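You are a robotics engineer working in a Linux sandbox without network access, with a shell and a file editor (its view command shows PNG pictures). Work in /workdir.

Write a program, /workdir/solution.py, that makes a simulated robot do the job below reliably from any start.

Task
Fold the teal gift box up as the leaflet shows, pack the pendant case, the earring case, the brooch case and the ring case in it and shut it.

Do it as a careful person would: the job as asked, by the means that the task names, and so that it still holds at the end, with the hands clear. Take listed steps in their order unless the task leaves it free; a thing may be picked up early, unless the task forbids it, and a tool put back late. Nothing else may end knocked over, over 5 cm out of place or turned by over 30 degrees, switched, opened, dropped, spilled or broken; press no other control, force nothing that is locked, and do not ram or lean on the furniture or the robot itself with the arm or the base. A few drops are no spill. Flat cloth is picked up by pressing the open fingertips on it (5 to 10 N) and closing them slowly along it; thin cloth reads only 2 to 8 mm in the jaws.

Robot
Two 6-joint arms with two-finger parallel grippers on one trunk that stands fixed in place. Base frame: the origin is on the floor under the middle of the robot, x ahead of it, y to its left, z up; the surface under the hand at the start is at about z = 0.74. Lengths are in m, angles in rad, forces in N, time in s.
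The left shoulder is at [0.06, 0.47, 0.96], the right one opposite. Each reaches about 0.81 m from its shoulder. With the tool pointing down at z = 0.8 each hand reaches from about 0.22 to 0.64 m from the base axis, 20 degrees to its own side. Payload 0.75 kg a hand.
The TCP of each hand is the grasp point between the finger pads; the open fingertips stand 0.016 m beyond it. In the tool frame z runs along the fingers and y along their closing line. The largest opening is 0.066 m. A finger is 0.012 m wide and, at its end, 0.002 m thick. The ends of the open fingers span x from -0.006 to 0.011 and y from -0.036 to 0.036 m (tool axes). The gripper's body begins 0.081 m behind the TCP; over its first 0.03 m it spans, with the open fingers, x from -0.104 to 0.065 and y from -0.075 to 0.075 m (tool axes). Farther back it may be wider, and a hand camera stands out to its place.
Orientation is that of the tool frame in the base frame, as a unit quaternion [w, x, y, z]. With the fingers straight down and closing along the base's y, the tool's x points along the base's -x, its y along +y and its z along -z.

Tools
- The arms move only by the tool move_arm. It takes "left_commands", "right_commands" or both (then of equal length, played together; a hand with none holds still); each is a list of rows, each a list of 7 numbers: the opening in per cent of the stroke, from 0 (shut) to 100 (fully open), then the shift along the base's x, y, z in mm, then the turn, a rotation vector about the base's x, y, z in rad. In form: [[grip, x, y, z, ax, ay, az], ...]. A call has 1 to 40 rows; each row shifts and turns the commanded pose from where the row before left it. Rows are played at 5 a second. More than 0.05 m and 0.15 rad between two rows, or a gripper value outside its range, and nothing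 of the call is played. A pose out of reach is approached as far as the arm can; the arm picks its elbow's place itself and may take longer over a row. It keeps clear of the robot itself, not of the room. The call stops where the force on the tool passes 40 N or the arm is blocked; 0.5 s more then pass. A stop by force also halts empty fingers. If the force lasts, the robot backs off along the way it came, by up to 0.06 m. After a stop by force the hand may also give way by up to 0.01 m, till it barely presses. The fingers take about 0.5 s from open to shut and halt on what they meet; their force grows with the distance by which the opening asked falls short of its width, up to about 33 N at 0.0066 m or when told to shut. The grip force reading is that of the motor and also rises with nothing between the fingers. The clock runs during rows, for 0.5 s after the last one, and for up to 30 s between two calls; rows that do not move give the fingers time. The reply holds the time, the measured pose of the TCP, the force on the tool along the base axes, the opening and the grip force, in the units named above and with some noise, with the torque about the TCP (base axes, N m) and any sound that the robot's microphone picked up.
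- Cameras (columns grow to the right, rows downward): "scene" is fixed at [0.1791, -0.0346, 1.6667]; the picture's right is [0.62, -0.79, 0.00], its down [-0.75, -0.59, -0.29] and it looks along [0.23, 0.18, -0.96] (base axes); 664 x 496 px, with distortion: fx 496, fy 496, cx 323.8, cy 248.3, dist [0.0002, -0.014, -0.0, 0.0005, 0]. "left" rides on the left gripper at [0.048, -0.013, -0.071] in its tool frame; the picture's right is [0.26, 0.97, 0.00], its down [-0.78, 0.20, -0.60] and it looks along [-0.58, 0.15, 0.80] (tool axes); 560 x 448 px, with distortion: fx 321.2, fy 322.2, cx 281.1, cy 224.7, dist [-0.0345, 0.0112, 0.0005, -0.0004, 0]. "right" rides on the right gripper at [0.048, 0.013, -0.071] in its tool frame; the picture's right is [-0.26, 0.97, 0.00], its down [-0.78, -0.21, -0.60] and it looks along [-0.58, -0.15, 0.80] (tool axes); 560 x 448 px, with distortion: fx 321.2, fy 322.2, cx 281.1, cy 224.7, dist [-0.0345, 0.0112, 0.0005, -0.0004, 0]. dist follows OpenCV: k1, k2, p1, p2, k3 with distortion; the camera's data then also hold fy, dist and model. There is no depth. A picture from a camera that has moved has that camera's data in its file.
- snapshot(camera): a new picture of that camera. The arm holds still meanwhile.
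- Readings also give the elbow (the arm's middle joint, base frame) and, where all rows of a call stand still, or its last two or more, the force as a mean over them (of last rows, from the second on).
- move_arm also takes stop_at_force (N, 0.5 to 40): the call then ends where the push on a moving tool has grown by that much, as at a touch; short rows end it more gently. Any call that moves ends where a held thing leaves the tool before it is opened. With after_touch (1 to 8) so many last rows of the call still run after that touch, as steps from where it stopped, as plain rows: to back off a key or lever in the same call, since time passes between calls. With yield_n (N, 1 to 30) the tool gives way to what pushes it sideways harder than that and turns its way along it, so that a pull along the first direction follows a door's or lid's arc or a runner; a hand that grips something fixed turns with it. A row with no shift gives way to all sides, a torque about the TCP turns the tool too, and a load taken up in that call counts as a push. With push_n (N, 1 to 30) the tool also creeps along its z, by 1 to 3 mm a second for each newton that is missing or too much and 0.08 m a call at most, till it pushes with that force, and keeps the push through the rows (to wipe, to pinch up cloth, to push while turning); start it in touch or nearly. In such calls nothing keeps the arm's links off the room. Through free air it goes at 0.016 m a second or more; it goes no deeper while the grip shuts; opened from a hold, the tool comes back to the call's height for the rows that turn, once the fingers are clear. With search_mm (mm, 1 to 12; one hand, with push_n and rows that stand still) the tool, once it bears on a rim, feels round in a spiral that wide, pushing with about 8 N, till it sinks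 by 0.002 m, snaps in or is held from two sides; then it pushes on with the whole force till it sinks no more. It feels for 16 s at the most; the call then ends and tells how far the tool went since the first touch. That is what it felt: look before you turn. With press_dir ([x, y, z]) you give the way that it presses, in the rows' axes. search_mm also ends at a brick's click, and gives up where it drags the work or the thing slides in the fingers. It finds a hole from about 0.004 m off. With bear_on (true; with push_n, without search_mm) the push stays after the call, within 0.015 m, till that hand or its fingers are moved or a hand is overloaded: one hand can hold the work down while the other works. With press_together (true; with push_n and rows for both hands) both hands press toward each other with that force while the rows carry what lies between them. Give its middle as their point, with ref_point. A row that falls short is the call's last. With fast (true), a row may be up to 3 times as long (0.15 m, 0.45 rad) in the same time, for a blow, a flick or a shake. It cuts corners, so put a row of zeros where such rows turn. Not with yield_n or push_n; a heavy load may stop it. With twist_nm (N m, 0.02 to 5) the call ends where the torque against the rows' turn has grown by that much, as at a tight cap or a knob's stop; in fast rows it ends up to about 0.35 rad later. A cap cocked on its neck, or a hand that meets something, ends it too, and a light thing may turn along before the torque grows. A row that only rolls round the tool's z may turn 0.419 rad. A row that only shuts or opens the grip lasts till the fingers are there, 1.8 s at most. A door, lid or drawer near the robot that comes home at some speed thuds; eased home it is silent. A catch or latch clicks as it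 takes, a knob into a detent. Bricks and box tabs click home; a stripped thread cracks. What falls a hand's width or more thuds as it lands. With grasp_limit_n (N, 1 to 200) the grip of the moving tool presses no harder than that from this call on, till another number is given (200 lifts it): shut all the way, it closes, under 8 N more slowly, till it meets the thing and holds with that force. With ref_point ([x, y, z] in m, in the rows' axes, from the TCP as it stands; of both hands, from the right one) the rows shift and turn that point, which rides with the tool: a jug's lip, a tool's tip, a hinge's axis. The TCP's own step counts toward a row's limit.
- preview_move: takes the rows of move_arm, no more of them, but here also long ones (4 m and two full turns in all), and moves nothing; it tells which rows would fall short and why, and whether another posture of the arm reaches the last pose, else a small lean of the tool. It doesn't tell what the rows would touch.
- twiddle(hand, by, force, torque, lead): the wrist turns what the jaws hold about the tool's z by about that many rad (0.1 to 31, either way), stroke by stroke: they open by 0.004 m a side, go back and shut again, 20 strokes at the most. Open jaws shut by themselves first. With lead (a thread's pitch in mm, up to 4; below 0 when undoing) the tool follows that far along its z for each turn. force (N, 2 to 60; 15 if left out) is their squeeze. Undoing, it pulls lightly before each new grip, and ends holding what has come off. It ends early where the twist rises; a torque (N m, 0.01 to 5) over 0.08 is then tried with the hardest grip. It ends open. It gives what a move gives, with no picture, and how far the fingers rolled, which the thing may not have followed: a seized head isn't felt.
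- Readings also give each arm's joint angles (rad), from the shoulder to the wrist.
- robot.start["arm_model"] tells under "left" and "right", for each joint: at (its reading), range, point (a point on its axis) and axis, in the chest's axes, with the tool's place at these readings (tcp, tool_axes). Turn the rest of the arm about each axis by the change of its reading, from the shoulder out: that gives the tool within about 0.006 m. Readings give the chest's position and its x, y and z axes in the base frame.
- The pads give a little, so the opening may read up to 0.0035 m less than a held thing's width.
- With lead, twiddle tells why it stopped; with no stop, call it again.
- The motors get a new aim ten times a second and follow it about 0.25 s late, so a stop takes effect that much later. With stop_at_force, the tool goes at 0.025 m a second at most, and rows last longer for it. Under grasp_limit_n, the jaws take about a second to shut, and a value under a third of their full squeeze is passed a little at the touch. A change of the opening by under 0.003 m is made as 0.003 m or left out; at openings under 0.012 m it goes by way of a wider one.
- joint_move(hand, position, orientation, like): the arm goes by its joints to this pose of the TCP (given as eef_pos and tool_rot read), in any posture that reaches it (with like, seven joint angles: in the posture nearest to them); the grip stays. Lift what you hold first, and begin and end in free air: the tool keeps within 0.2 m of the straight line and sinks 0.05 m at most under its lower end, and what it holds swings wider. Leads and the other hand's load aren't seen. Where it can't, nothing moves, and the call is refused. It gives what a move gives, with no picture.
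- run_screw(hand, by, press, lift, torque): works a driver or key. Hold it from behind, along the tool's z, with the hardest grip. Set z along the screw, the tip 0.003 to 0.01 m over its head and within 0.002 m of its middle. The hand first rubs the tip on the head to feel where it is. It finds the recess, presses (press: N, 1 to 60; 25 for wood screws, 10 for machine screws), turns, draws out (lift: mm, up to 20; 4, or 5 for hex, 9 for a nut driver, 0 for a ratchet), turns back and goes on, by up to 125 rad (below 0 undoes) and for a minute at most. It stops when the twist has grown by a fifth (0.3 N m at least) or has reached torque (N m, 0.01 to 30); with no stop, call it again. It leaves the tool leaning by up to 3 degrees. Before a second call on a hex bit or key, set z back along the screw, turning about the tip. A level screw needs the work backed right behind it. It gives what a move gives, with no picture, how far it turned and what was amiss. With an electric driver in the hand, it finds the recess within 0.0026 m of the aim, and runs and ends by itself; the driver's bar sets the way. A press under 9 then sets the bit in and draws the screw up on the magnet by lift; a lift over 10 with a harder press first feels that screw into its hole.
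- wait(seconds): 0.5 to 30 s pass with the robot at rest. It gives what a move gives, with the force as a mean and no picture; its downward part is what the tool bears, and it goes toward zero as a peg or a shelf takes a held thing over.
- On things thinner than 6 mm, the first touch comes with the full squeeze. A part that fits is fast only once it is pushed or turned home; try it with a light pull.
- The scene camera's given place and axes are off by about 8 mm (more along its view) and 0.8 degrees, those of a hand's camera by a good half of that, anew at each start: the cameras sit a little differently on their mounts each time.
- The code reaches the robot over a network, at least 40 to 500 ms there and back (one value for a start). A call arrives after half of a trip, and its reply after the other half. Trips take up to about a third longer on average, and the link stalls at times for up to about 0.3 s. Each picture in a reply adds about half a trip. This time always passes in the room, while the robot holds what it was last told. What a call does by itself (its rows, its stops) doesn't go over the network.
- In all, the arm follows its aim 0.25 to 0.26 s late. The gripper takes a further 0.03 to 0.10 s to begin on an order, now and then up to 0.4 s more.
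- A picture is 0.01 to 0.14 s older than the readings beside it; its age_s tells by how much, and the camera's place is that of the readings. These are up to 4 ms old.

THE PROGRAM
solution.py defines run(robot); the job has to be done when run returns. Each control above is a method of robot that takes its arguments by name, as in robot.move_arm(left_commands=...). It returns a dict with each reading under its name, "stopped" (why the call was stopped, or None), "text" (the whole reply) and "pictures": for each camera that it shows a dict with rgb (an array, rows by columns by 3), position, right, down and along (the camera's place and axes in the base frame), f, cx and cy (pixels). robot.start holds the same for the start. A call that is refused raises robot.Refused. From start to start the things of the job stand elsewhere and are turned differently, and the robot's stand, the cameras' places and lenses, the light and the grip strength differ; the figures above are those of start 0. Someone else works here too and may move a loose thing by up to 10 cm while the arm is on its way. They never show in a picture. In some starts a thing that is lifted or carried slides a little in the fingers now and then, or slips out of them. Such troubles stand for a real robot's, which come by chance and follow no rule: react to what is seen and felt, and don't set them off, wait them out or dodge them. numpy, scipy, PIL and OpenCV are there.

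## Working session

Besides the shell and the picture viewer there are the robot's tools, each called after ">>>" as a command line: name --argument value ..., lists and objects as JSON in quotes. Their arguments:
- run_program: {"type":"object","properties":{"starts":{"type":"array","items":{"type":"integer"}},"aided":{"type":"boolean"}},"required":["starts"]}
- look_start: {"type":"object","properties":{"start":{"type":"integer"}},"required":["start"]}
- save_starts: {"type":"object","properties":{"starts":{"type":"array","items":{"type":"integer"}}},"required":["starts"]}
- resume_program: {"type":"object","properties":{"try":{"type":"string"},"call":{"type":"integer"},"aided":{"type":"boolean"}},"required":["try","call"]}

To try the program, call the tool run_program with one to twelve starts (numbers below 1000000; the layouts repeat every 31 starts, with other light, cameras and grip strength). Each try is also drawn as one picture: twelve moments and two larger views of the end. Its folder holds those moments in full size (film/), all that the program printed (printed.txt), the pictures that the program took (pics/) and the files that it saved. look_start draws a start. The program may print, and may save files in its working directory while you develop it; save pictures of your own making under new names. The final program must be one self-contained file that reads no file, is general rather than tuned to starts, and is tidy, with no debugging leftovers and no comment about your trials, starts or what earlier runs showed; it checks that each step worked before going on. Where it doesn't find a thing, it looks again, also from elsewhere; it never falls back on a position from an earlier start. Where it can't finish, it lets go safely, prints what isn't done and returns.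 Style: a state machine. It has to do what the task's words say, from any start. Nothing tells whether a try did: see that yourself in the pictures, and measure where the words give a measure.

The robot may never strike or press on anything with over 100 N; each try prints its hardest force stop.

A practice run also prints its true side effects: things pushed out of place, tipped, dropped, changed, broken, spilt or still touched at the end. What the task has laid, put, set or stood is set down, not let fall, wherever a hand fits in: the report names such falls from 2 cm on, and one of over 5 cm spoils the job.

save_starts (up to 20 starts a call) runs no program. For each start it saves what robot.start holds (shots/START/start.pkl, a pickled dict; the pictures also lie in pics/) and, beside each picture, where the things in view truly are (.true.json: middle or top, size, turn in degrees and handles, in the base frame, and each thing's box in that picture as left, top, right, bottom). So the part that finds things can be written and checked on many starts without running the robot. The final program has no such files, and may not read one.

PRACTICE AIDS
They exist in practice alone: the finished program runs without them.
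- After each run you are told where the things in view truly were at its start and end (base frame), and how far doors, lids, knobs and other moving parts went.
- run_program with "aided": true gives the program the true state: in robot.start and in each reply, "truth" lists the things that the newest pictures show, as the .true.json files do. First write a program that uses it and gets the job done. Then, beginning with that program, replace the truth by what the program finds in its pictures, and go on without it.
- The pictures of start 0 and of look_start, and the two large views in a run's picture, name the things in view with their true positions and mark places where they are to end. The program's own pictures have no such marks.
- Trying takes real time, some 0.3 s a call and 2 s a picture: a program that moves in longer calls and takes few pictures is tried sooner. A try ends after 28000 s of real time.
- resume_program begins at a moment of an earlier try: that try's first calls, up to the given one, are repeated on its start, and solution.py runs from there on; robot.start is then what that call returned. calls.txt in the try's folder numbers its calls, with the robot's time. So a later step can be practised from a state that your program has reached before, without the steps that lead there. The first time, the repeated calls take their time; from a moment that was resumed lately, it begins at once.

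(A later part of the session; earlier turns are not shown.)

```bash
cd /workdir; cat src/g_steps.py
```

```text
# ---------------------------------------------------------------- folding

HOLD = 15.0                                # how hard the other hand bears on the blank, in N
# How hard a lifting hand bears down, pinches, and pushes toward the hinge, in N.
LIFT_PRESS, LIFT_SQUEEZE, LIFT_THRUST = 22.0, 10.0, 6.0
PITCHES = degrees(0, -15, 15, -30, 30, cost=0.006)
DWELL = 4.0                                # how long a crease is kept bent for it to take its set, in s
CREASED = 30 * DEG                         # the inner wall's crease has been broken if it rests at more than this
# For each kind of panel: how far it is bent, and the least angle at which it has to rest afterwards.
BENDS = {"side": (149, 75), "ear": (152, 72), "front": (80, 25), "wing": (163, 86), "flap": (112, 42), "back": (91, 18)}


def set_after(angle):
    """The angle that a crease springs back to after it was bent this far."""
    return 0.6 * angle - 4 * DEG


def holding(strokes, xs, ys, z=3, wall=None):
    """The holds on a grid of spots (in mm) that stay clear of the card while these strokes fold it."""
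    return holds_on(product(xs, ys, [z]), [key.angles for key in strokes[0].keys], wall) if strokes else []


def holding_sides(strokes, angles):
    """Such holds on the side walls, which an arm reaches from farther off than the floor."""
    holds, leans = [], degrees(0) if is_latched(angles) else degrees(0, 10, best=-10)
    for wall in standing_walls(angles)[:2] if strokes else ():
        card = np.concatenate([card_points(key.angles, set(PANELS) - {wall}) for key in strokes[0].keys])
        clamps = choices(partial(clamp_keys, wall), angles, [wall], u=millimetres(0, -25, 25, -49, 49), lean=leans,
                         pitch=degrees(0, -22, 22, -42, 42, cost=0.001), flip=FLIPS)
        holds += [hold for hold in clamps if clearance(hold.poses[0], hold.keys[0].opening, card, card) > 4 * MM]
    return holds


def expect(belief, **angles):
    for name, angle in angles.items():
        belief.guess(name, angle, 8 * DEG)


def lifting(crease, angles):
    flat = [name for name in PANELS if angles.get(name, 0.0) < 7 * DEG]
    shift = 35 if kind_of(crease) == "side" else 15
    strokes = choices(partial(lift_keys, crease), angles, flat, u=millimetres(0, -shift, shift),
                      pitch=degrees(0, -15, 15, -30, 30, cost=0.01), flip=FLIPS)
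    return Task(f"lift the {crease}", [crease], strokes, [], lift)


def level(rig, side, stroke):
    """Rock the standing hand till its weight is just passing to the outer finger. Returns the keys with that tilt."""
    hand, flip = rig.hands[side], stroke.make.args[-1]
    tilt, step, bore = 0.0, 1.2 * DEG, set()
    while step > 0.4 * DEG and abs(tilt) < 5 * DEG:
        rig.bear(side, LIFT_PRESS)
        finger = INNER if flip * rig.pose(side)[:3, 0] @ hand.torque > 0.05 else OUTER
        bore.add(finger)
        step /= len(bore)
        tilt += finger * step
        keys = stroke.make(rig.belief.angles(), tilt - 0.15 * DEG)
        follow(rig, side, pushing(keys[2:3], hand.push), 0.025)
    return keys


def lift(rig, plan):
    side, hand, crease = plan.side, rig.hands[plan.side], plan.task.creases[0]
    make_way(rig, side, rig.belief.box() @ plan.stroke.poses[0])
    keys = reach_for(rig, side, plan.stroke)
    follow(rig, side, keys[1:2])
    rig.settle(side)
    follow(rig, side, keys[2:3] + pushing(keys[2:3], -0.8 * LIFT_PRESS * EZ), 0.025)
    keys = level(rig, side, plan.stroke)
    rig.bear(side, LIFT_PRESS)
    follow(rig, side, pushing(keys[3:4], hand.push), 0.025)
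    if rig.grip(side, 0.0, grasp_limit_n=LIFT_SQUEEZE) > keys[3].opening - 0.012:
        push = np.clip(hand.push[2], -LIFT_PRESS - 6, -LIFT_PRESS + 1) * EZ - LIFT_THRUST * fold_frame(crease, {})[:3, 0]
        follow(rig, side, pushing(shut_on(keys[3:-2]), push), 0.03)
    rig.grip(side, hand.width + 3.5 * MM, grasp_limit_n=200)
    follow(rig, side, keys[-2:], 0.04)
    rig.belief.disturb(6 * MM)
    expect(rig.belief, **{crease: 15 * DEG})


def sweeping(creases, angles):
    crease, kind = creases[0], kind_of(creases[0])
    shift, away = 30 if kind in ("side", "front") else 15, np.sign(PANELS[crease].axis[1])
    strokes = choices(partial(sweep_keys, creases, BENDS[kind][0] * DEG), angles, creases,
                      u=millimetres(0, -shift, shift), lean=degrees(22, 32, best=28), pitch=PITCHES, flip=FLIPS)
    spots = {"side": (away * np.array([58, 25]), (0, -42, 42, -85, 85)), "front": ((0, -40, 40), (0, 40)),
             "wing": (away * np.array([50, 10]), (150, 180, 210)), "flap": ((0, -30, 30), (120, 140))}[kind]
    holds = holding(strokes, *spots) + (holding_sides(strokes, angles) if kind == "front" else [])
    return Task(f"fold the {crease} up", list(creases[::2]), strokes, [holds], sweep)


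def sweep(rig, plan):
    side, crease = plan.side, plan.task.creases[0]
    press(rig, OTHER[side], plan.holds[0], HOLD)
    keys = reach_for(rig, side, plan.stroke)
    rest = set_after(keys[-1].angles[crease])
    follow(rig, side, [keys[1]._replace(pose=shifted(keys[1].pose, 5 * MM * EZ))])
    rig.settle(side)
    follow_held(rig, side, keys[1:], 0.04)
    rig.wait(DWELL)
    follow_held(rig, side, pushing([key for key in keys[:1:-1] if key.angles[crease] > rest - 15 * DEG], NO_PUSH), 0.06)
    rig.back_off(side, 0.045)
    unpress(rig, OTHER[side])
    expect(rig.belief, **{crease: rest})
    for name in borne_by([crease]):
        rig.belief.loosen(name, 5 * DEG)


def twisting(ear, angles):
    strokes = choices(partial(ear_keys, ear, BENDS["ear"][0] * DEG), angles, [ear, PANELS[ear].parent],
                      pitch=degrees(0, -15, 15), flip=FLIPS)
    holds = holding(strokes, (0, -62, 62), (-135, -88, 0, 88, 130)) + holding_sides(strokes, angles)
    return Task(f"fold the {ear} in", [ear], strokes, [holds], partial(bend, 12.0, HOLD, DWELL))


def righting(wall, angles):
    strokes = choices(partial(wall_keys, wall), angles, [wall], u=millimetres(0, -20, 20),
                      pitch=degrees(0, -25, 25, -45, 45), flip=FLIPS)
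    return Task(f"stand the {wall} upright", [wall], strokes, [], partial(bend, 18.0, 0.0, DWELL))


def crimping(angles):
    strokes = choices(crimp_keys, angles, ROLL, u=millimetres(0, -30, 30), pitch=PITCHES, flip=FLIPS)
    return Task("crease the inner wall", ["inner", "front"], strokes, [], partial(bend, 200.0, 0.0, DWELL))


def raising(angles):
    wings = ["left wing", "right wing"]
    strokes = choices(back_keys, angles, wings, wing=dict.fromkeys(wings, 0.0), along=millimetres(155, 170, best=170),
                      lean=degrees(0, 15), share={0.3: 0.05, 0.5: 0.0}, flip=FLIPS)
    holds = holding(strokes, (0, -55, 55), RIM[1:2], RIM[2], "front")
    for hold in holds:                         # held by its front rim alone, the box may tip
        hold.cost += 0.2
    holds += holding(strokes, (0, -45, 45), [-28]) + holding_sides(strokes, angles)
    return Task("raise the back wall", ["back", "lid"], strokes, [holds], partial(bend, 8.0, 25.0, 0.5))


def bend(squeeze, force, dwell, rig, plan):
    """Take a panel by its faces, carry it through the stroke and back to where its crease will rest, and let go."""
    side, crease = plan.side, plan.task.creases[0]
    if plan.holds:
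        press(rig, OTHER[side], plan.holds[0], force)
    else:
        make_way(rig, side, rig.belief.box() @ plan.stroke.poses[0])
    keys = reach_for(rig, side, plan.stroke)
    turning = np.argmax([key.angles[crease] for key in keys]) + 1
    follow(rig, side, keys[:2])
    if rig.grip(side, 0.0, grasp_limit_n=squeeze) > 7 * MM:
        raise Trouble(f"the fingers did not close on the {crease}")
    follow(rig, side, shut_on(keys[2:turning]), 0.06)
    rig.wait(dwell)
    follow(rig, side, shut_on(keys[turning:]), 0.08)
    rig.grip(side, keys[0].opening, grasp_limit_n=200)
    rig.back_off(side, 0.04)
    if plan.holds:
        unpress(rig, OTHER[side])
    rig.belief.disturb(3 * MM)
    expect(rig.belief, **{name: keys[-1].angles[name] for name in plan.task.creases})


def rolling(angles):
    ears = ["left front ear", "right front ear"]
    strokes = choices(roll_keys, angles, [*ROLL, *ears], u=millimetres(0, -15, 15, -30, 30, -45, 45, cost=0.002),
                      lean=degrees(32, best=32), pitch=PITCHES, flip=FLIPS)
    on_top = holds_on(product((-68, 68), [-60], [46.5]), [strokes[0].keys[-1].angles], "front") if strokes else []
    holds = holding(strokes, (0, -25, 25), [48]) + holding_sides(strokes, angles)
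    return Task("fold the inner wall down", ["front", "inner"], strokes, [holds, on_top], roll)


def roll(rig, plan):
    """Roll the front over its ears, pinch it and latch it; if it does not latch, let it unroll gently."""
    side, other, belief = plan.side, OTHER[plan.side], rig.belief
    press(rig, other, plan.holds[0], 18.0)
    keys = reach_for(rig, side, plan.stroke)
    follow_held(rig, side, keys[1:7], 0.04)
    follow_held(rig, side, keys[7:], 0.012)
    if pinch(rig, side) and latch(rig, side, plan.holds[1]):
        rig.grip(side, FORK)
        rig.back_off(side, 0.05)
        belief.lock_front()
    else:
        if not rig.holder:
            press(rig, other, plan.holds[0], 18.0, look=False)
        follow(rig, side, pushing(keys[::-1], NO_PUSH), 0.06)
        expect(belief, front=46 * DEG, top=18 * DEG, inner=56 * DEG)
    unpress(rig, other)
    belief.disturb(5 * MM)


def pinch(rig, side):
    """Squeeze the rolled wall flat; each time the fingers ease off they sink to a better hold.

    Returns whether they have come to the width of both walls and an ear.
    """
    width = rig.grip(side, 0.0)
    for _ in range(4):
        rig.grip(side, width + 5 * MM)
        width = rig.grip(side, 0.0)
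        if width < 10 * MM:
            break
    return 7 * MM < width < 10 * MM


def latch(rig, side, hold):
    """The other hand presses on the wall top while this one pinches by fits. Returns whether the tabs clicked home."""
    other, rig.sounds = OTHER[side], ""
    expect(rig.belief, front=SQUARE, top=58 * DEG, inner=122 * DEG)
    unpress(rig, other)
    press(rig, other, hold, 24.0, look=False)
    for force in (24, 24, 27, 27, 30, 30, 30):
        rig.bear(other, force)
        rig.grip(side, 13 * MM)
        rig.grip(side, 0.0)
        if rig.sounds.count("click") >= 2:
            return True
    unpress(rig, other)
    return False


def step_for(crease, angles):
    """What has to be done next to a crease, as a maker of that task; None if it is folded."""
    kind, angle = kind_of(crease), angles[crease]
    creases = ROLL if kind == "front" else (crease,)
    raised = sum(angles[name] for name in creases)
    if kind == "front" and angles["inner"] > CREASED and raised > 65 * DEG:
        return None if is_latched(angles) else partial(rolling, angles)
    if angle >= BENDS[kind][1] * DEG:
        return partial(crimping, angles) if kind == "front" else None
    if kind == "side" and any(angles[ear] > 30 * DEG for ear in borne_by([crease])[1:]):
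        return None if is_latched(angles) else partial(righting, crease, angles)
    if kind == "ear":
        return partial(twisting, crease, angles)
    if kind == "back":
        return partial(raising, angles)
    return partial(lifting, creases[-1], angles) if raised < 6 * DEG else partial(sweeping, creases, angles)


FOLDS = [("left side", "right side"), ("left front ear", "right front ear", "left back ear", "right back ear"),
         ("front",), ("left wing", "right wing", "flap"), ("back",)]


def folding_steps(angles):
    """The steps that are open in the first stage of the folding that is not done."""
    for stage in FOLDS:
        steps = [step for step in (step_for(crease, angles) for crease in stage) if step]
        if steps:
            return steps
    return []


# ---------------------------------------------------------------- packing

def spot_cases(rig, picture, names, reach=0.14, least=0.8):
    """Look for cases near where they were last seen, and note where they are. Returns the names of those found.

    A case that is right where it was need only show with the least score.
    """
    belief, room, found = rig.belief, rig.room, []
    for name in names:
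        last = place_of(belief.box() @ belief.packed[name]) if name in belief.packed else room.cases.get(name)
        place, score = find_case(belief, picture, name, *(((0.4, -0.05), 0.36) if last is None else (last, reach)))
        if score > 0.88 or (score and last is not None and score > np.interp(
                np.linalg.norm((place - last)[:2]), (0.006, 0.025), (least, 0.8))):
            period = SQUARE if CASES[name][0] == CASES[name][1] else np.pi
            place[2] -= 0 if last is None else period * np.round((place[2] - last[2]) / period)
            in_box = inverse(belief.box()) @ placed(place)
            belief.packed.pop(name, None)
            if lies_inside(name, in_box):
                belief.packed[name] = in_box
            else:
                room.cases[name] = place
            found.append(name)
    room.measure()
    return found


def locate(rig, name):
    """Find a case, and note where the other loose ones lie."""
    loose = [other for other in CASES if other not in rig.belief.packed or other == name]
    if name in spot_cases(rig, overlook(rig), loose):
        return
    for near in (rig.room.cases.get(name, (0.42, -0.14)), rig.belief["place"]):
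        for picture in views_of(rig, np.r_[near[:2], TABLE_Z], ("right", "left"), (0, 25)):
            rig.belief.packed.pop(name, None)
            rig.room.cases[name] = np.r_[near[:2], 0.0]
            if name in spot_cases(rig, picture, [name], 0.2):
                return
    raise Trouble(f"the {name} is not to be seen")


class Transfer(Stroke):
    """One way to pack a case: how the fingers come down round it, how they hold it, and where it goes."""

    def __init__(self, pick, grasp, slot, *how):
        super().__init__(partial(setting_keys, slot, grasp), *how)
        self.pick, self.grasp, self.slot = pick, grasp, slot


def free_slots(name, packed):
    """The frames for a case in the free quarters of the box: near its middle, but clear of these points."""
    half, slots = CASES[name], []
    shifts = np.array(list(product((0, 4, 8, 12, 16), (0, 2, 4)))) * MM
    for quarter in product((-1, 1), repeat=2):
        spots = INSIDE_MIDDLE + quarter * (shifts + (half[0] + 7 * MM, 23.5 * MM))
        gaps = (abs(packed[:, :2] - spots[:, None]) - half).max(axis=2)
        beside = np.where(packed[:, 1] * quarter[1] > 0.01, gaps, np.inf).min(axis=1, initial=0.014)
        gaps = gaps.min(axis=1, initial=7 * MM)
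        merit = np.where(abs(spots[:, 0]) + half[0] < INSIDE[0] - 7 * MM, gaps + beside - 0.2 * shifts.sum(axis=1), -1)
        if gaps[merit.argmax()] > 2 * MM:
            slots += [frame(turn(yaw * EZ), (*spots[merit.argmax()], 0))
                      for yaw in np.arange(0, 4, 1 if half[0] == half[1] else 2) * SQUARE]
    return slots


def packing(rig, name):
    belief, angles, case = rig.belief, rig.belief.angles(), placed(rig.room.cases[name])
    packed = np.reshape([case_points(other, at) for other, at in belief.packed.items()], (-1, 3))
    in_box, slots = np.r_[card_points(angles, CREASES), packed], free_slots(name, packed)
    around = np.concatenate([carry(belief.box(), in_box)] + [
        case_points(other, placed(at)) for other, at in rig.room.cases.items() if other not in (name, *belief.packed)])
    strokes = []
    pitches, skews = degrees(0, -15, 15, -28, 28, -40, 40), degrees(0, -22, 22, cost=0.01)
    for axis, pitch, skew, flip in product((0, 1), pitches, skews, FLIPS):
        grasp = grasp_key(name, axis, pitch, flip)
        needed = grasp.opening / np.cos(skew) + 0.015 * abs(np.tan(skew))
        pick = Key(frame(turn(skew * EZ)) @ grasp.pose, min(needed + 7 * MM, STROKE))
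        pose = case @ pick.pose
        sides = [side for side in SIDES if rig.hands[side].chain.room(rig.solve(side, pose)) > 0.1]
        if (sides and needed < STROKE and rig.room.hand_fits(hand_corners(pose, 0)[:8 * len(PALM)])
                and clearance(pose, pick.opening, around, around) > 0):
            strokes += [Transfer(pick, grasp, slot, angles, pitches[pitch] + skews[skew], sides) for slot in slots
                        if clearance(slot @ grasp.pose, grasp.opening, in_box, in_box) > -0.5 * MM]
    return Task(f"pack the {name}", [], strokes, [], partial(pack, name))


def pack(name, rig, plan):
    side, belief, before = plan.side, rig.belief, rig.room.cases[name]
    pick, grasp = plan.stroke.pick, plan.stroke.grasp

    def over_case(height):
        return rig.within_reach(side, shifted(placed(rig.room.cases[name]) @ pick.pose, height * EZ))

    park(rig, OTHER[side])
    rig.travel(side, over_case(0.06), STROKE)
    if not spot_cases(rig, rig.picture(side), [name], 0.02, 0.42) or abs(rig.room.cases[name][2] - before[2]) > 0.3:
        raise Trouble(f"the {name} has moved")
    rig.move(side, Key(over_case(0.022), pick.opening))
    rig.settle(side)
    rig.move(side, over_case(0), speed=0.04)
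    if abs(rig.grip(side, 0.0) - grasp.opening + 7.5 * MM) > 4.5 * MM:
        raise Trouble(f"the fingers missed the {name}")
    try:
        keys, belief.loaded = shut_on(plan.stroke.keys), side
        rig.travel(side, rig.within_reach(side, belief.box() @ keys[0].pose), margin=0.018)
        confirm(rig, side)
        follow(rig, side, keys[:1])
        rig.settle(side)
        follow(rig, side, keys[1:] + [keys[-1]._replace(push=-3 * EZ)], 0.04)
    except Trouble:
        if rig.hands[side].width > grasp.opening / 2:
            rig.travel(side, over_case(0), margin=0.018)
        raise
    finally:
        belief.loaded = None
    rig.move(side, Key(rig.aim(side), 0.0))
    rig.grip(side, grasp.opening)
    follow(rig, side, plan.stroke.keys[::-1])
    belief.packed[name] = plan.stroke.slot
    check_packed(rig, side, list(CASES)[::-1] if len(belief.packed) == len(CASES) else [name])


def check_packed(rig, side, names):
    """See these cases in the box; one that does not show there counts as loose again."""
    belief = rig.belief
    while names:
        name = names[0]
        for picture in views_of(rig, (belief.box() @ belief.packed[name])[:3, 3], (side, OTHER[side]), (0, 25)):
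            found = spot_cases(rig, picture, names, 0.03, 0.55) if take_in(belief, picture) is not None else []
            names = [other for other in names if other not in found]
            if name in found:
                break
        else:
            del belief.packed[names.pop(0)]


# ---------------------------------------------------------------- shutting

def shutting(angles):
    strokes = choices(lid_keys, angles, COVER, u=millimetres(0), lean=degrees(28, best=28), pitch=PITCHES, flip=FLIPS)
    fronts = choices(front_keys, angles, PANELS, u=millimetres(0), lean=degrees(38, 46, best=40), pitch=PITCHES,
                     flip=FLIPS)
    return Task("shut the lid", ["lid", "back", "flap"], strokes, [fronts], shut)


def shut(rig, plan):
    """One hand brings the lid over; the other holds the box meanwhile, then folds the flap in behind the front wall."""
    belief, side, front, hold = rig.belief, plan.side, OTHER[plan.side], plan.holds[0]
    press(rig, front, hold, 22.0)
    keys = plan.stroke.make(belief.angles())[:-1]
    rig.travel(side, belief.box() @ keys[0].pose, keys[0].opening)
    follow(rig, side, keys[1:-2])
    follow(rig, front, [Key(shifted(hold.poses[0], np.array(way) * MM), 0.0) for way in (0, (0, -8, 8), (0, -40, 35))])
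    follow(rig, side, keys[-2:], 0.04)
    box, last = belief.box(), keys[-1]
    for name, angle, spread in (("back", SQUARE, 1), ("lid", last.angles["lid"], 4), ("flap", belief.angle("flap"), 4),
                                ("left back ear", SQUARE, 1), ("right back ear", SQUARE, 1)):
        belief.guess(name, angle, spread * DEG)
    belief.disturb(4 * MM)
    take_in(belief, rig.picture(front), searches=[(0.0, 0.0)])
    angles = belief.angles()
    back, lid, flap = (angles[name] for name in COVER)

    def on_flap(lid_angle, flap_angle):
        return tuck_keys([(back, lid_angle, flap_angle)], *hold.make.args, angles)[0]

    def on_lid(angle, down, forward):
        key = lowered(last, angle + last.angles["lid"] - lid, np.array([0, -forward, -down]))
        return Key(box @ key.pose, key.opening, box[:3, :3] @ key.push)

    def together(key, angle, down):
        rig.move_both({front: on_box(rig, [key]), side: [on_lid(angle, down, key.push[1])]}, 0.025)

    key, out = on_flap(lid, flap), panel_frames(np.eye(4), angles)["flap"][:3, :3] @ -EZ
    follow(rig, front, [Key(shifted(key.pose, way), 0.0) for way in (0.012 * out - 0.02 * EY, 0.006 * out)], 0.06)
    rig.settle(front)
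    for i, stage in enumerate(np.linspace((lid, flap), (lid + 3 * DEG, 115 * DEG), 6)):
        key = on_flap(*stage)
        together(key, *((lid, 4) if i < 2 else (lid - 1.5 * DEG, 0)))
    drop = carry(key.pose, TIP)[2] - 48 * MM
    key = key._replace(pose=shifted(key.pose, (0, -0.15 * drop, -drop)), push=key.push - 1.5 * EZ)
    together(key, lid + 0.4 * DEG * drop / MM - 2 * DEG, 0)
    together(key, 80 * DEG, 6)
    together(Key(shifted(key.pose, (0, -0.014, 0.003)), 0.0), 81 * DEG, 8)
    follow(rig, front, [Key(shifted(key.pose, (0, -0.05, 0.035)), 0.0)])
    expect(belief, back=88 * DEG, lid=93 * DEG, flap=87 * DEG)
    rig.lid_pressed = not rig.move(side, on_lid(88 * DEG, 12, 3), on_lid(93 * DEG, 15, 3), speed=0.02)
    rig.move(side, rig.aim(side), shifted(rig.aim(side), box[:3, :3] @ (0, 0.003, 0.008)), speed=0.02)
    rig.back_off(side, 0.05)
    belief.disturb(4 * MM)


def seating(angles):
    spots = [carry(panel_frames(np.eye(4), angles)["lid"], (x * MM, 0.205, 0)) / MM for x in (0, -30, 30)]
    return Task("press the lid home", ["lid", "back", "flap"], holds_on(spots, [angles]), [], seat)


def seat(rig, plan):
    """Press on a lid whose flap is in, and follow it down."""
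    key = plan.stroke.keys[0]
    press(rig, plan.side, plan.stroke, 5.0)
    follow(rig, plan.side, [Key(shifted(key.pose, (0.044 - carry(key.pose, TIP)[2]) * EZ), 0.0, -10 * EZ)], 0.02)
    rig.lid_pressed = True
    unpress(rig, plan.side)
    expect(rig.belief, lid=93 * DEG)


def is_down(angles):
    """Whether the lid is so far down that its flap is behind the front wall."""
    return angles["back"] > 80 * DEG and angles["back"] + angles["lid"] > 168 * DEG
```

```bash
cd /workdir; sed -n 345,349p src/a_geom.py; sed -n 1,56p src/c_motion.py; sed -n 1,110p src/b_vision.py
```

```text
def lies_inside(name, pose):
    """Whether a case with this frame in the box frame is within the box's free space."""
    return (abs(case_points(name, pose)[:, :2] - INSIDE_MIDDLE) < INSIDE).all()


# ---------------------------------------------------------------- moving and looking

class Trouble(Exception):
    """Something went wrong that the current step cannot put right."""


class NoWay(Trouble):
    """An arm cannot go where it is wanted; it has not moved."""


def parking(side):
    sign = 1 if side == "left" else -1
    return frame(turn(-sign * 0.3 * EZ) @ DOWN, (0.32, sign * 0.42, TABLE_Z + 0.17))


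def tool_pose(point, along, across, at=TIP):
    """The pose that puts the tool's point `at` here, fingers along one direction and closing along another."""
    z = unit(along)
    y = unit(np.asarray(across, float) - z * (z @ across))
    rot = np.c_[np.cross(y, z), y, z]
    return frame(rot, np.asarray(point, float) - rot @ at)


def lean_and_spin(pose):
    """An orientation as a spin about the vertical from DOWN, and then a lean (a rotation vector)."""
    axis = np.cross(-EZ, pose[:3, 2])
    lean = axis / max(np.linalg.norm(axis), 1e-9) * np.arccos(np.clip(-pose[2, 2], -1, 1))
    spun = turn(-lean) @ pose[:3, :3] @ DOWN
    return lean, np.arctan2(spun[1, 0], spun[0, 0])


NO_PUSH = np.zeros(3)
Key = namedtuple("Key", "pose opening push angles", defaults=(NO_PUSH, None))


class Hand:
    """One arm: its readings, and the lead its command needs to overcome the joints' sag and friction."""

    PLAY = np.array([2.5, 10.0, 7.0, 3.0, 5.0, 4.0]) * 1e-3
    STIFFNESS = np.array([175.0, 320.0, 480.0, 80.0, 200.0, 50.0])

    def __init__(self, side, chain):
        self.side, self.chain = side, chain
        self.q = self.goal = self.command = self.force = self.torque = None
        self.width = self.opening = STROKE
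        self.heading, self.push = np.zeros(6), NO_PUSH
        self.trims = np.zeros((2, 6))

    def read(self, reply):
        w, x, y, z = reply[self.side + "_tool_rot"]
        q = self.chain.joints(frame(Rotation.from_quat([x, y, z, w]).as_matrix(), reply[self.side + "_eef_pos"]))
        rounded = np.delete(reply[self.side + "_joint angles"], 2)
        self.q = q if abs(q - rounded).max() < 0.01 else rounded
        self.width = reply[self.side + "_gripper_width"]


# ---------------------------------------------------------------- pictures

class Picture:
    """A picture with the lens distortion taken out, and the arm's joints when it was taken."""

    def __init__(self, camera, data, joints, openings):
        self.camera, self.joints, self.openings = camera, joints, openings
        self.focal = np.array([data["f"], data.get("fy", data["f"])])
        self.centre = np.array([data["cx"], data["cy"]])
        axes = Rotation.from_matrix(np.array([data["right"], data["down"], data["along"]], float).T)
        self.given = frame(axes.as_matrix(), data["position"])
        lens = np.array([[self.focal[0], 0, self.centre[0]], [0, self.focal[1], self.centre[1]], [0, 0, 1]])
        self.height, self.width = data["rgb"].shape[:2]
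        maps = cv2.initUndistortRectifyMap(lens, np.array(data.get("dist", np.zeros(5)), float), None, lens,
                                           (self.width, self.height), cv2.CV_32FC1)
        rgb = cv2.remap(np.asarray(data["rgb"], np.float32), *maps, cv2.INTER_LINEAR, borderMode=cv2.BORDER_REPLICATE)
        self.rgb = cv2.GaussianBlur(rgb, (0, 0), 0.7)
        red, green, blue = np.moveaxis(self.rgb, 2, 0)
        self.teal = green - 1.1 * red - np.maximum(0, blue - 1.15 * green)
        self.is_teal = (green > 1.45 * red + 4) & (green > 0.78 * blue) & (blue > 0.6 * green)
        share = self.teal / (green + 8)
        self.level, usual = np.median(np.c_[self.teal[self.is_teal], share[self.is_teal]].tolist() or [(30, 0.6)], axis=0)
        self.evidence = np.where(self.is_teal, np.clip(4 * share / usual - 2.4, -1, 1), -1)

    def pixels(self, pose, points):
        """Where points fall in the picture from this camera pose, and their depths."""
        local = carry(inverse(pose), points)
        return local[:, :2] / np.maximum(local[:, 2:], 1e-3) * self.focal + self.centre, local[:, 2]

    def rays(self, pose, pixels):
        """Directions through pixels, scaled to a depth of one."""
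        return np.c_[(pixels - self.centre) / self.focal, np.ones(len(pixels))] @ pose[:3, :3].T

    def inside(self, pixels, margin=3):
        return ((pixels > margin) & (pixels < (self.width - 1 - margin, self.height - 1 - margin))).all(axis=1)

    def at(self, image, pixels):
        index = np.clip(np.round(pixels), 0, (self.width - 1, self.height - 1)).astype(int)
        return image[index[..., 1], index[..., 0]]

    def slopes(self, pose, points, across):
        """How far each point's pixel moves along `across` per metre that the point moves."""
        local = carry(inverse(pose), points)
        weighed = across * self.focal / local[:, 2:]
        return np.c_[weighed, -(weighed * local[:, :2]).sum(axis=1) / local[:, 2]] @ pose[:3, :3].T

    def falling_edges(self, image, pixels, across, reach, least):
        """Where the image falls most steeply along `across`, near each pixel, and if it does at all."""
        steps = np.arange(-np.ceil(reach.max()) - 1.5, np.ceil(reach.max()) + 1.6, 0.5)
        spots = pixels[:, None] + steps[None, :, None] * across[:, None]
        profile = map_coordinates(image, [spots[..., 1], spots[..., 0]], order=1, mode="nearest")
        fall, steps = profile[:, :-4] - profile[:, 4:], steps[2:-2]
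        peak = (fall[:, 1:-1] >= fall[:, :-2]) & (fall[:, 1:-1] > fall[:, 2:])
        off = abs(steps[1:-1]) / reach[:, None]
        merit = np.where(peak & (off <= 1), np.sqrt(np.maximum(fall[:, 1:-1], 0)) * (1 - 0.6 * off), 0)
        best, row = merit.argmax(axis=1) + 1, np.arange(len(pixels))
        before, top, after = fall[row, best - 1], fall[row, best], fall[row, best + 1]
        offset = steps[best] + 0.25 * np.clip((before - after) / np.minimum(before - 2 * top + after, -1e-3), -1, 1)
        return offset, (merit.max(axis=1) > 0) & (top > least)


# ---------------------------------------------------------------- what is believed of the world

class Belief:
    """A joint estimate of the arms' and cameras' errors and of the box's place and creases."""

    MOUNT = np.array([0.003, 0.003, 0.007] + [0.006] * 3)
    SCENE = np.array([0.01] * 3 + [0.015] * 3)
    COARSE = 6                                 # pixels to one cell of a silhouette
    FARTHEST = {"back": 96, "front": 66, "inner": 81}      # the most that these creases rest at unlatched, in degrees
    JITTER = np.array([0.0002] * 3 + [0.001] * 3)
    # Lines on a fingertip's outline: a point, a direction, a length and the way into the finger.
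    TIP_LINES = [((1.0, -0.05, 16.0), (1, 0.006, 0), 6, (0, 0.7, -0.7)),
                 ((-1.48, 0.0, 14.0), (-0.346, 0.092, -1), 14, (0.7, 0.7, 0)),
                 ((9.26, 2.24, 14.0), (0.21, 0.41, -1), 14, (-0.7, -0.7, 0))]

    def __init__(self):
        self.chains = {side: Chain(side) for side in ("left", "right")}
        blocks = [("left", Chain.ERRORS), ("right", Chain.ERRORS), ("left camera", self.MOUNT),
                  ("right camera", self.MOUNT), ("scene camera", self.SCENE), ("jitter", self.JITTER),
                  ("place", [0.02, 0.02, 0.1]), ("lift", [1e-4, 3e-4, 3e-4]), ("creases", [1e-3] * len(CREASES))]
        ends = np.cumsum([len(spread) for _, spread in blocks])
        self.part = {name: np.arange(end - len(spread), end) for (name, spread), end in zip(blocks, ends)}
        self.part.update({name: self.part["creases"][i:i + 1] for i, name in enumerate(CREASES)})
        self.mean = np.zeros(ends[-1])
        self.cov = np.diag(np.concatenate([spread for _, spread in blocks]) ** 2)
        self.packed = {}                       # the frames of the cases in the box, in the box frame
        self.locked = ()                       # the creases that can no longer move
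        self.loaded = None                     # the hand that carries a case

    def __getitem__(self, name):
        return self.mean[self.part[name]]

    def angle(self, name):
        return float(self[name][0])

    def spread(self, name):
        return np.sqrt(np.diag(self.cov)[self.part[name]])

    def state(self):
        return self.mean.copy(), self.cov.copy()

    def restore(self, state):
        self.mean, self.cov = state[0].copy(), state[1].copy()

    def guess(self, name, value, spread):
        """Forget what was known of one part."""
        index = self.part[name]
```

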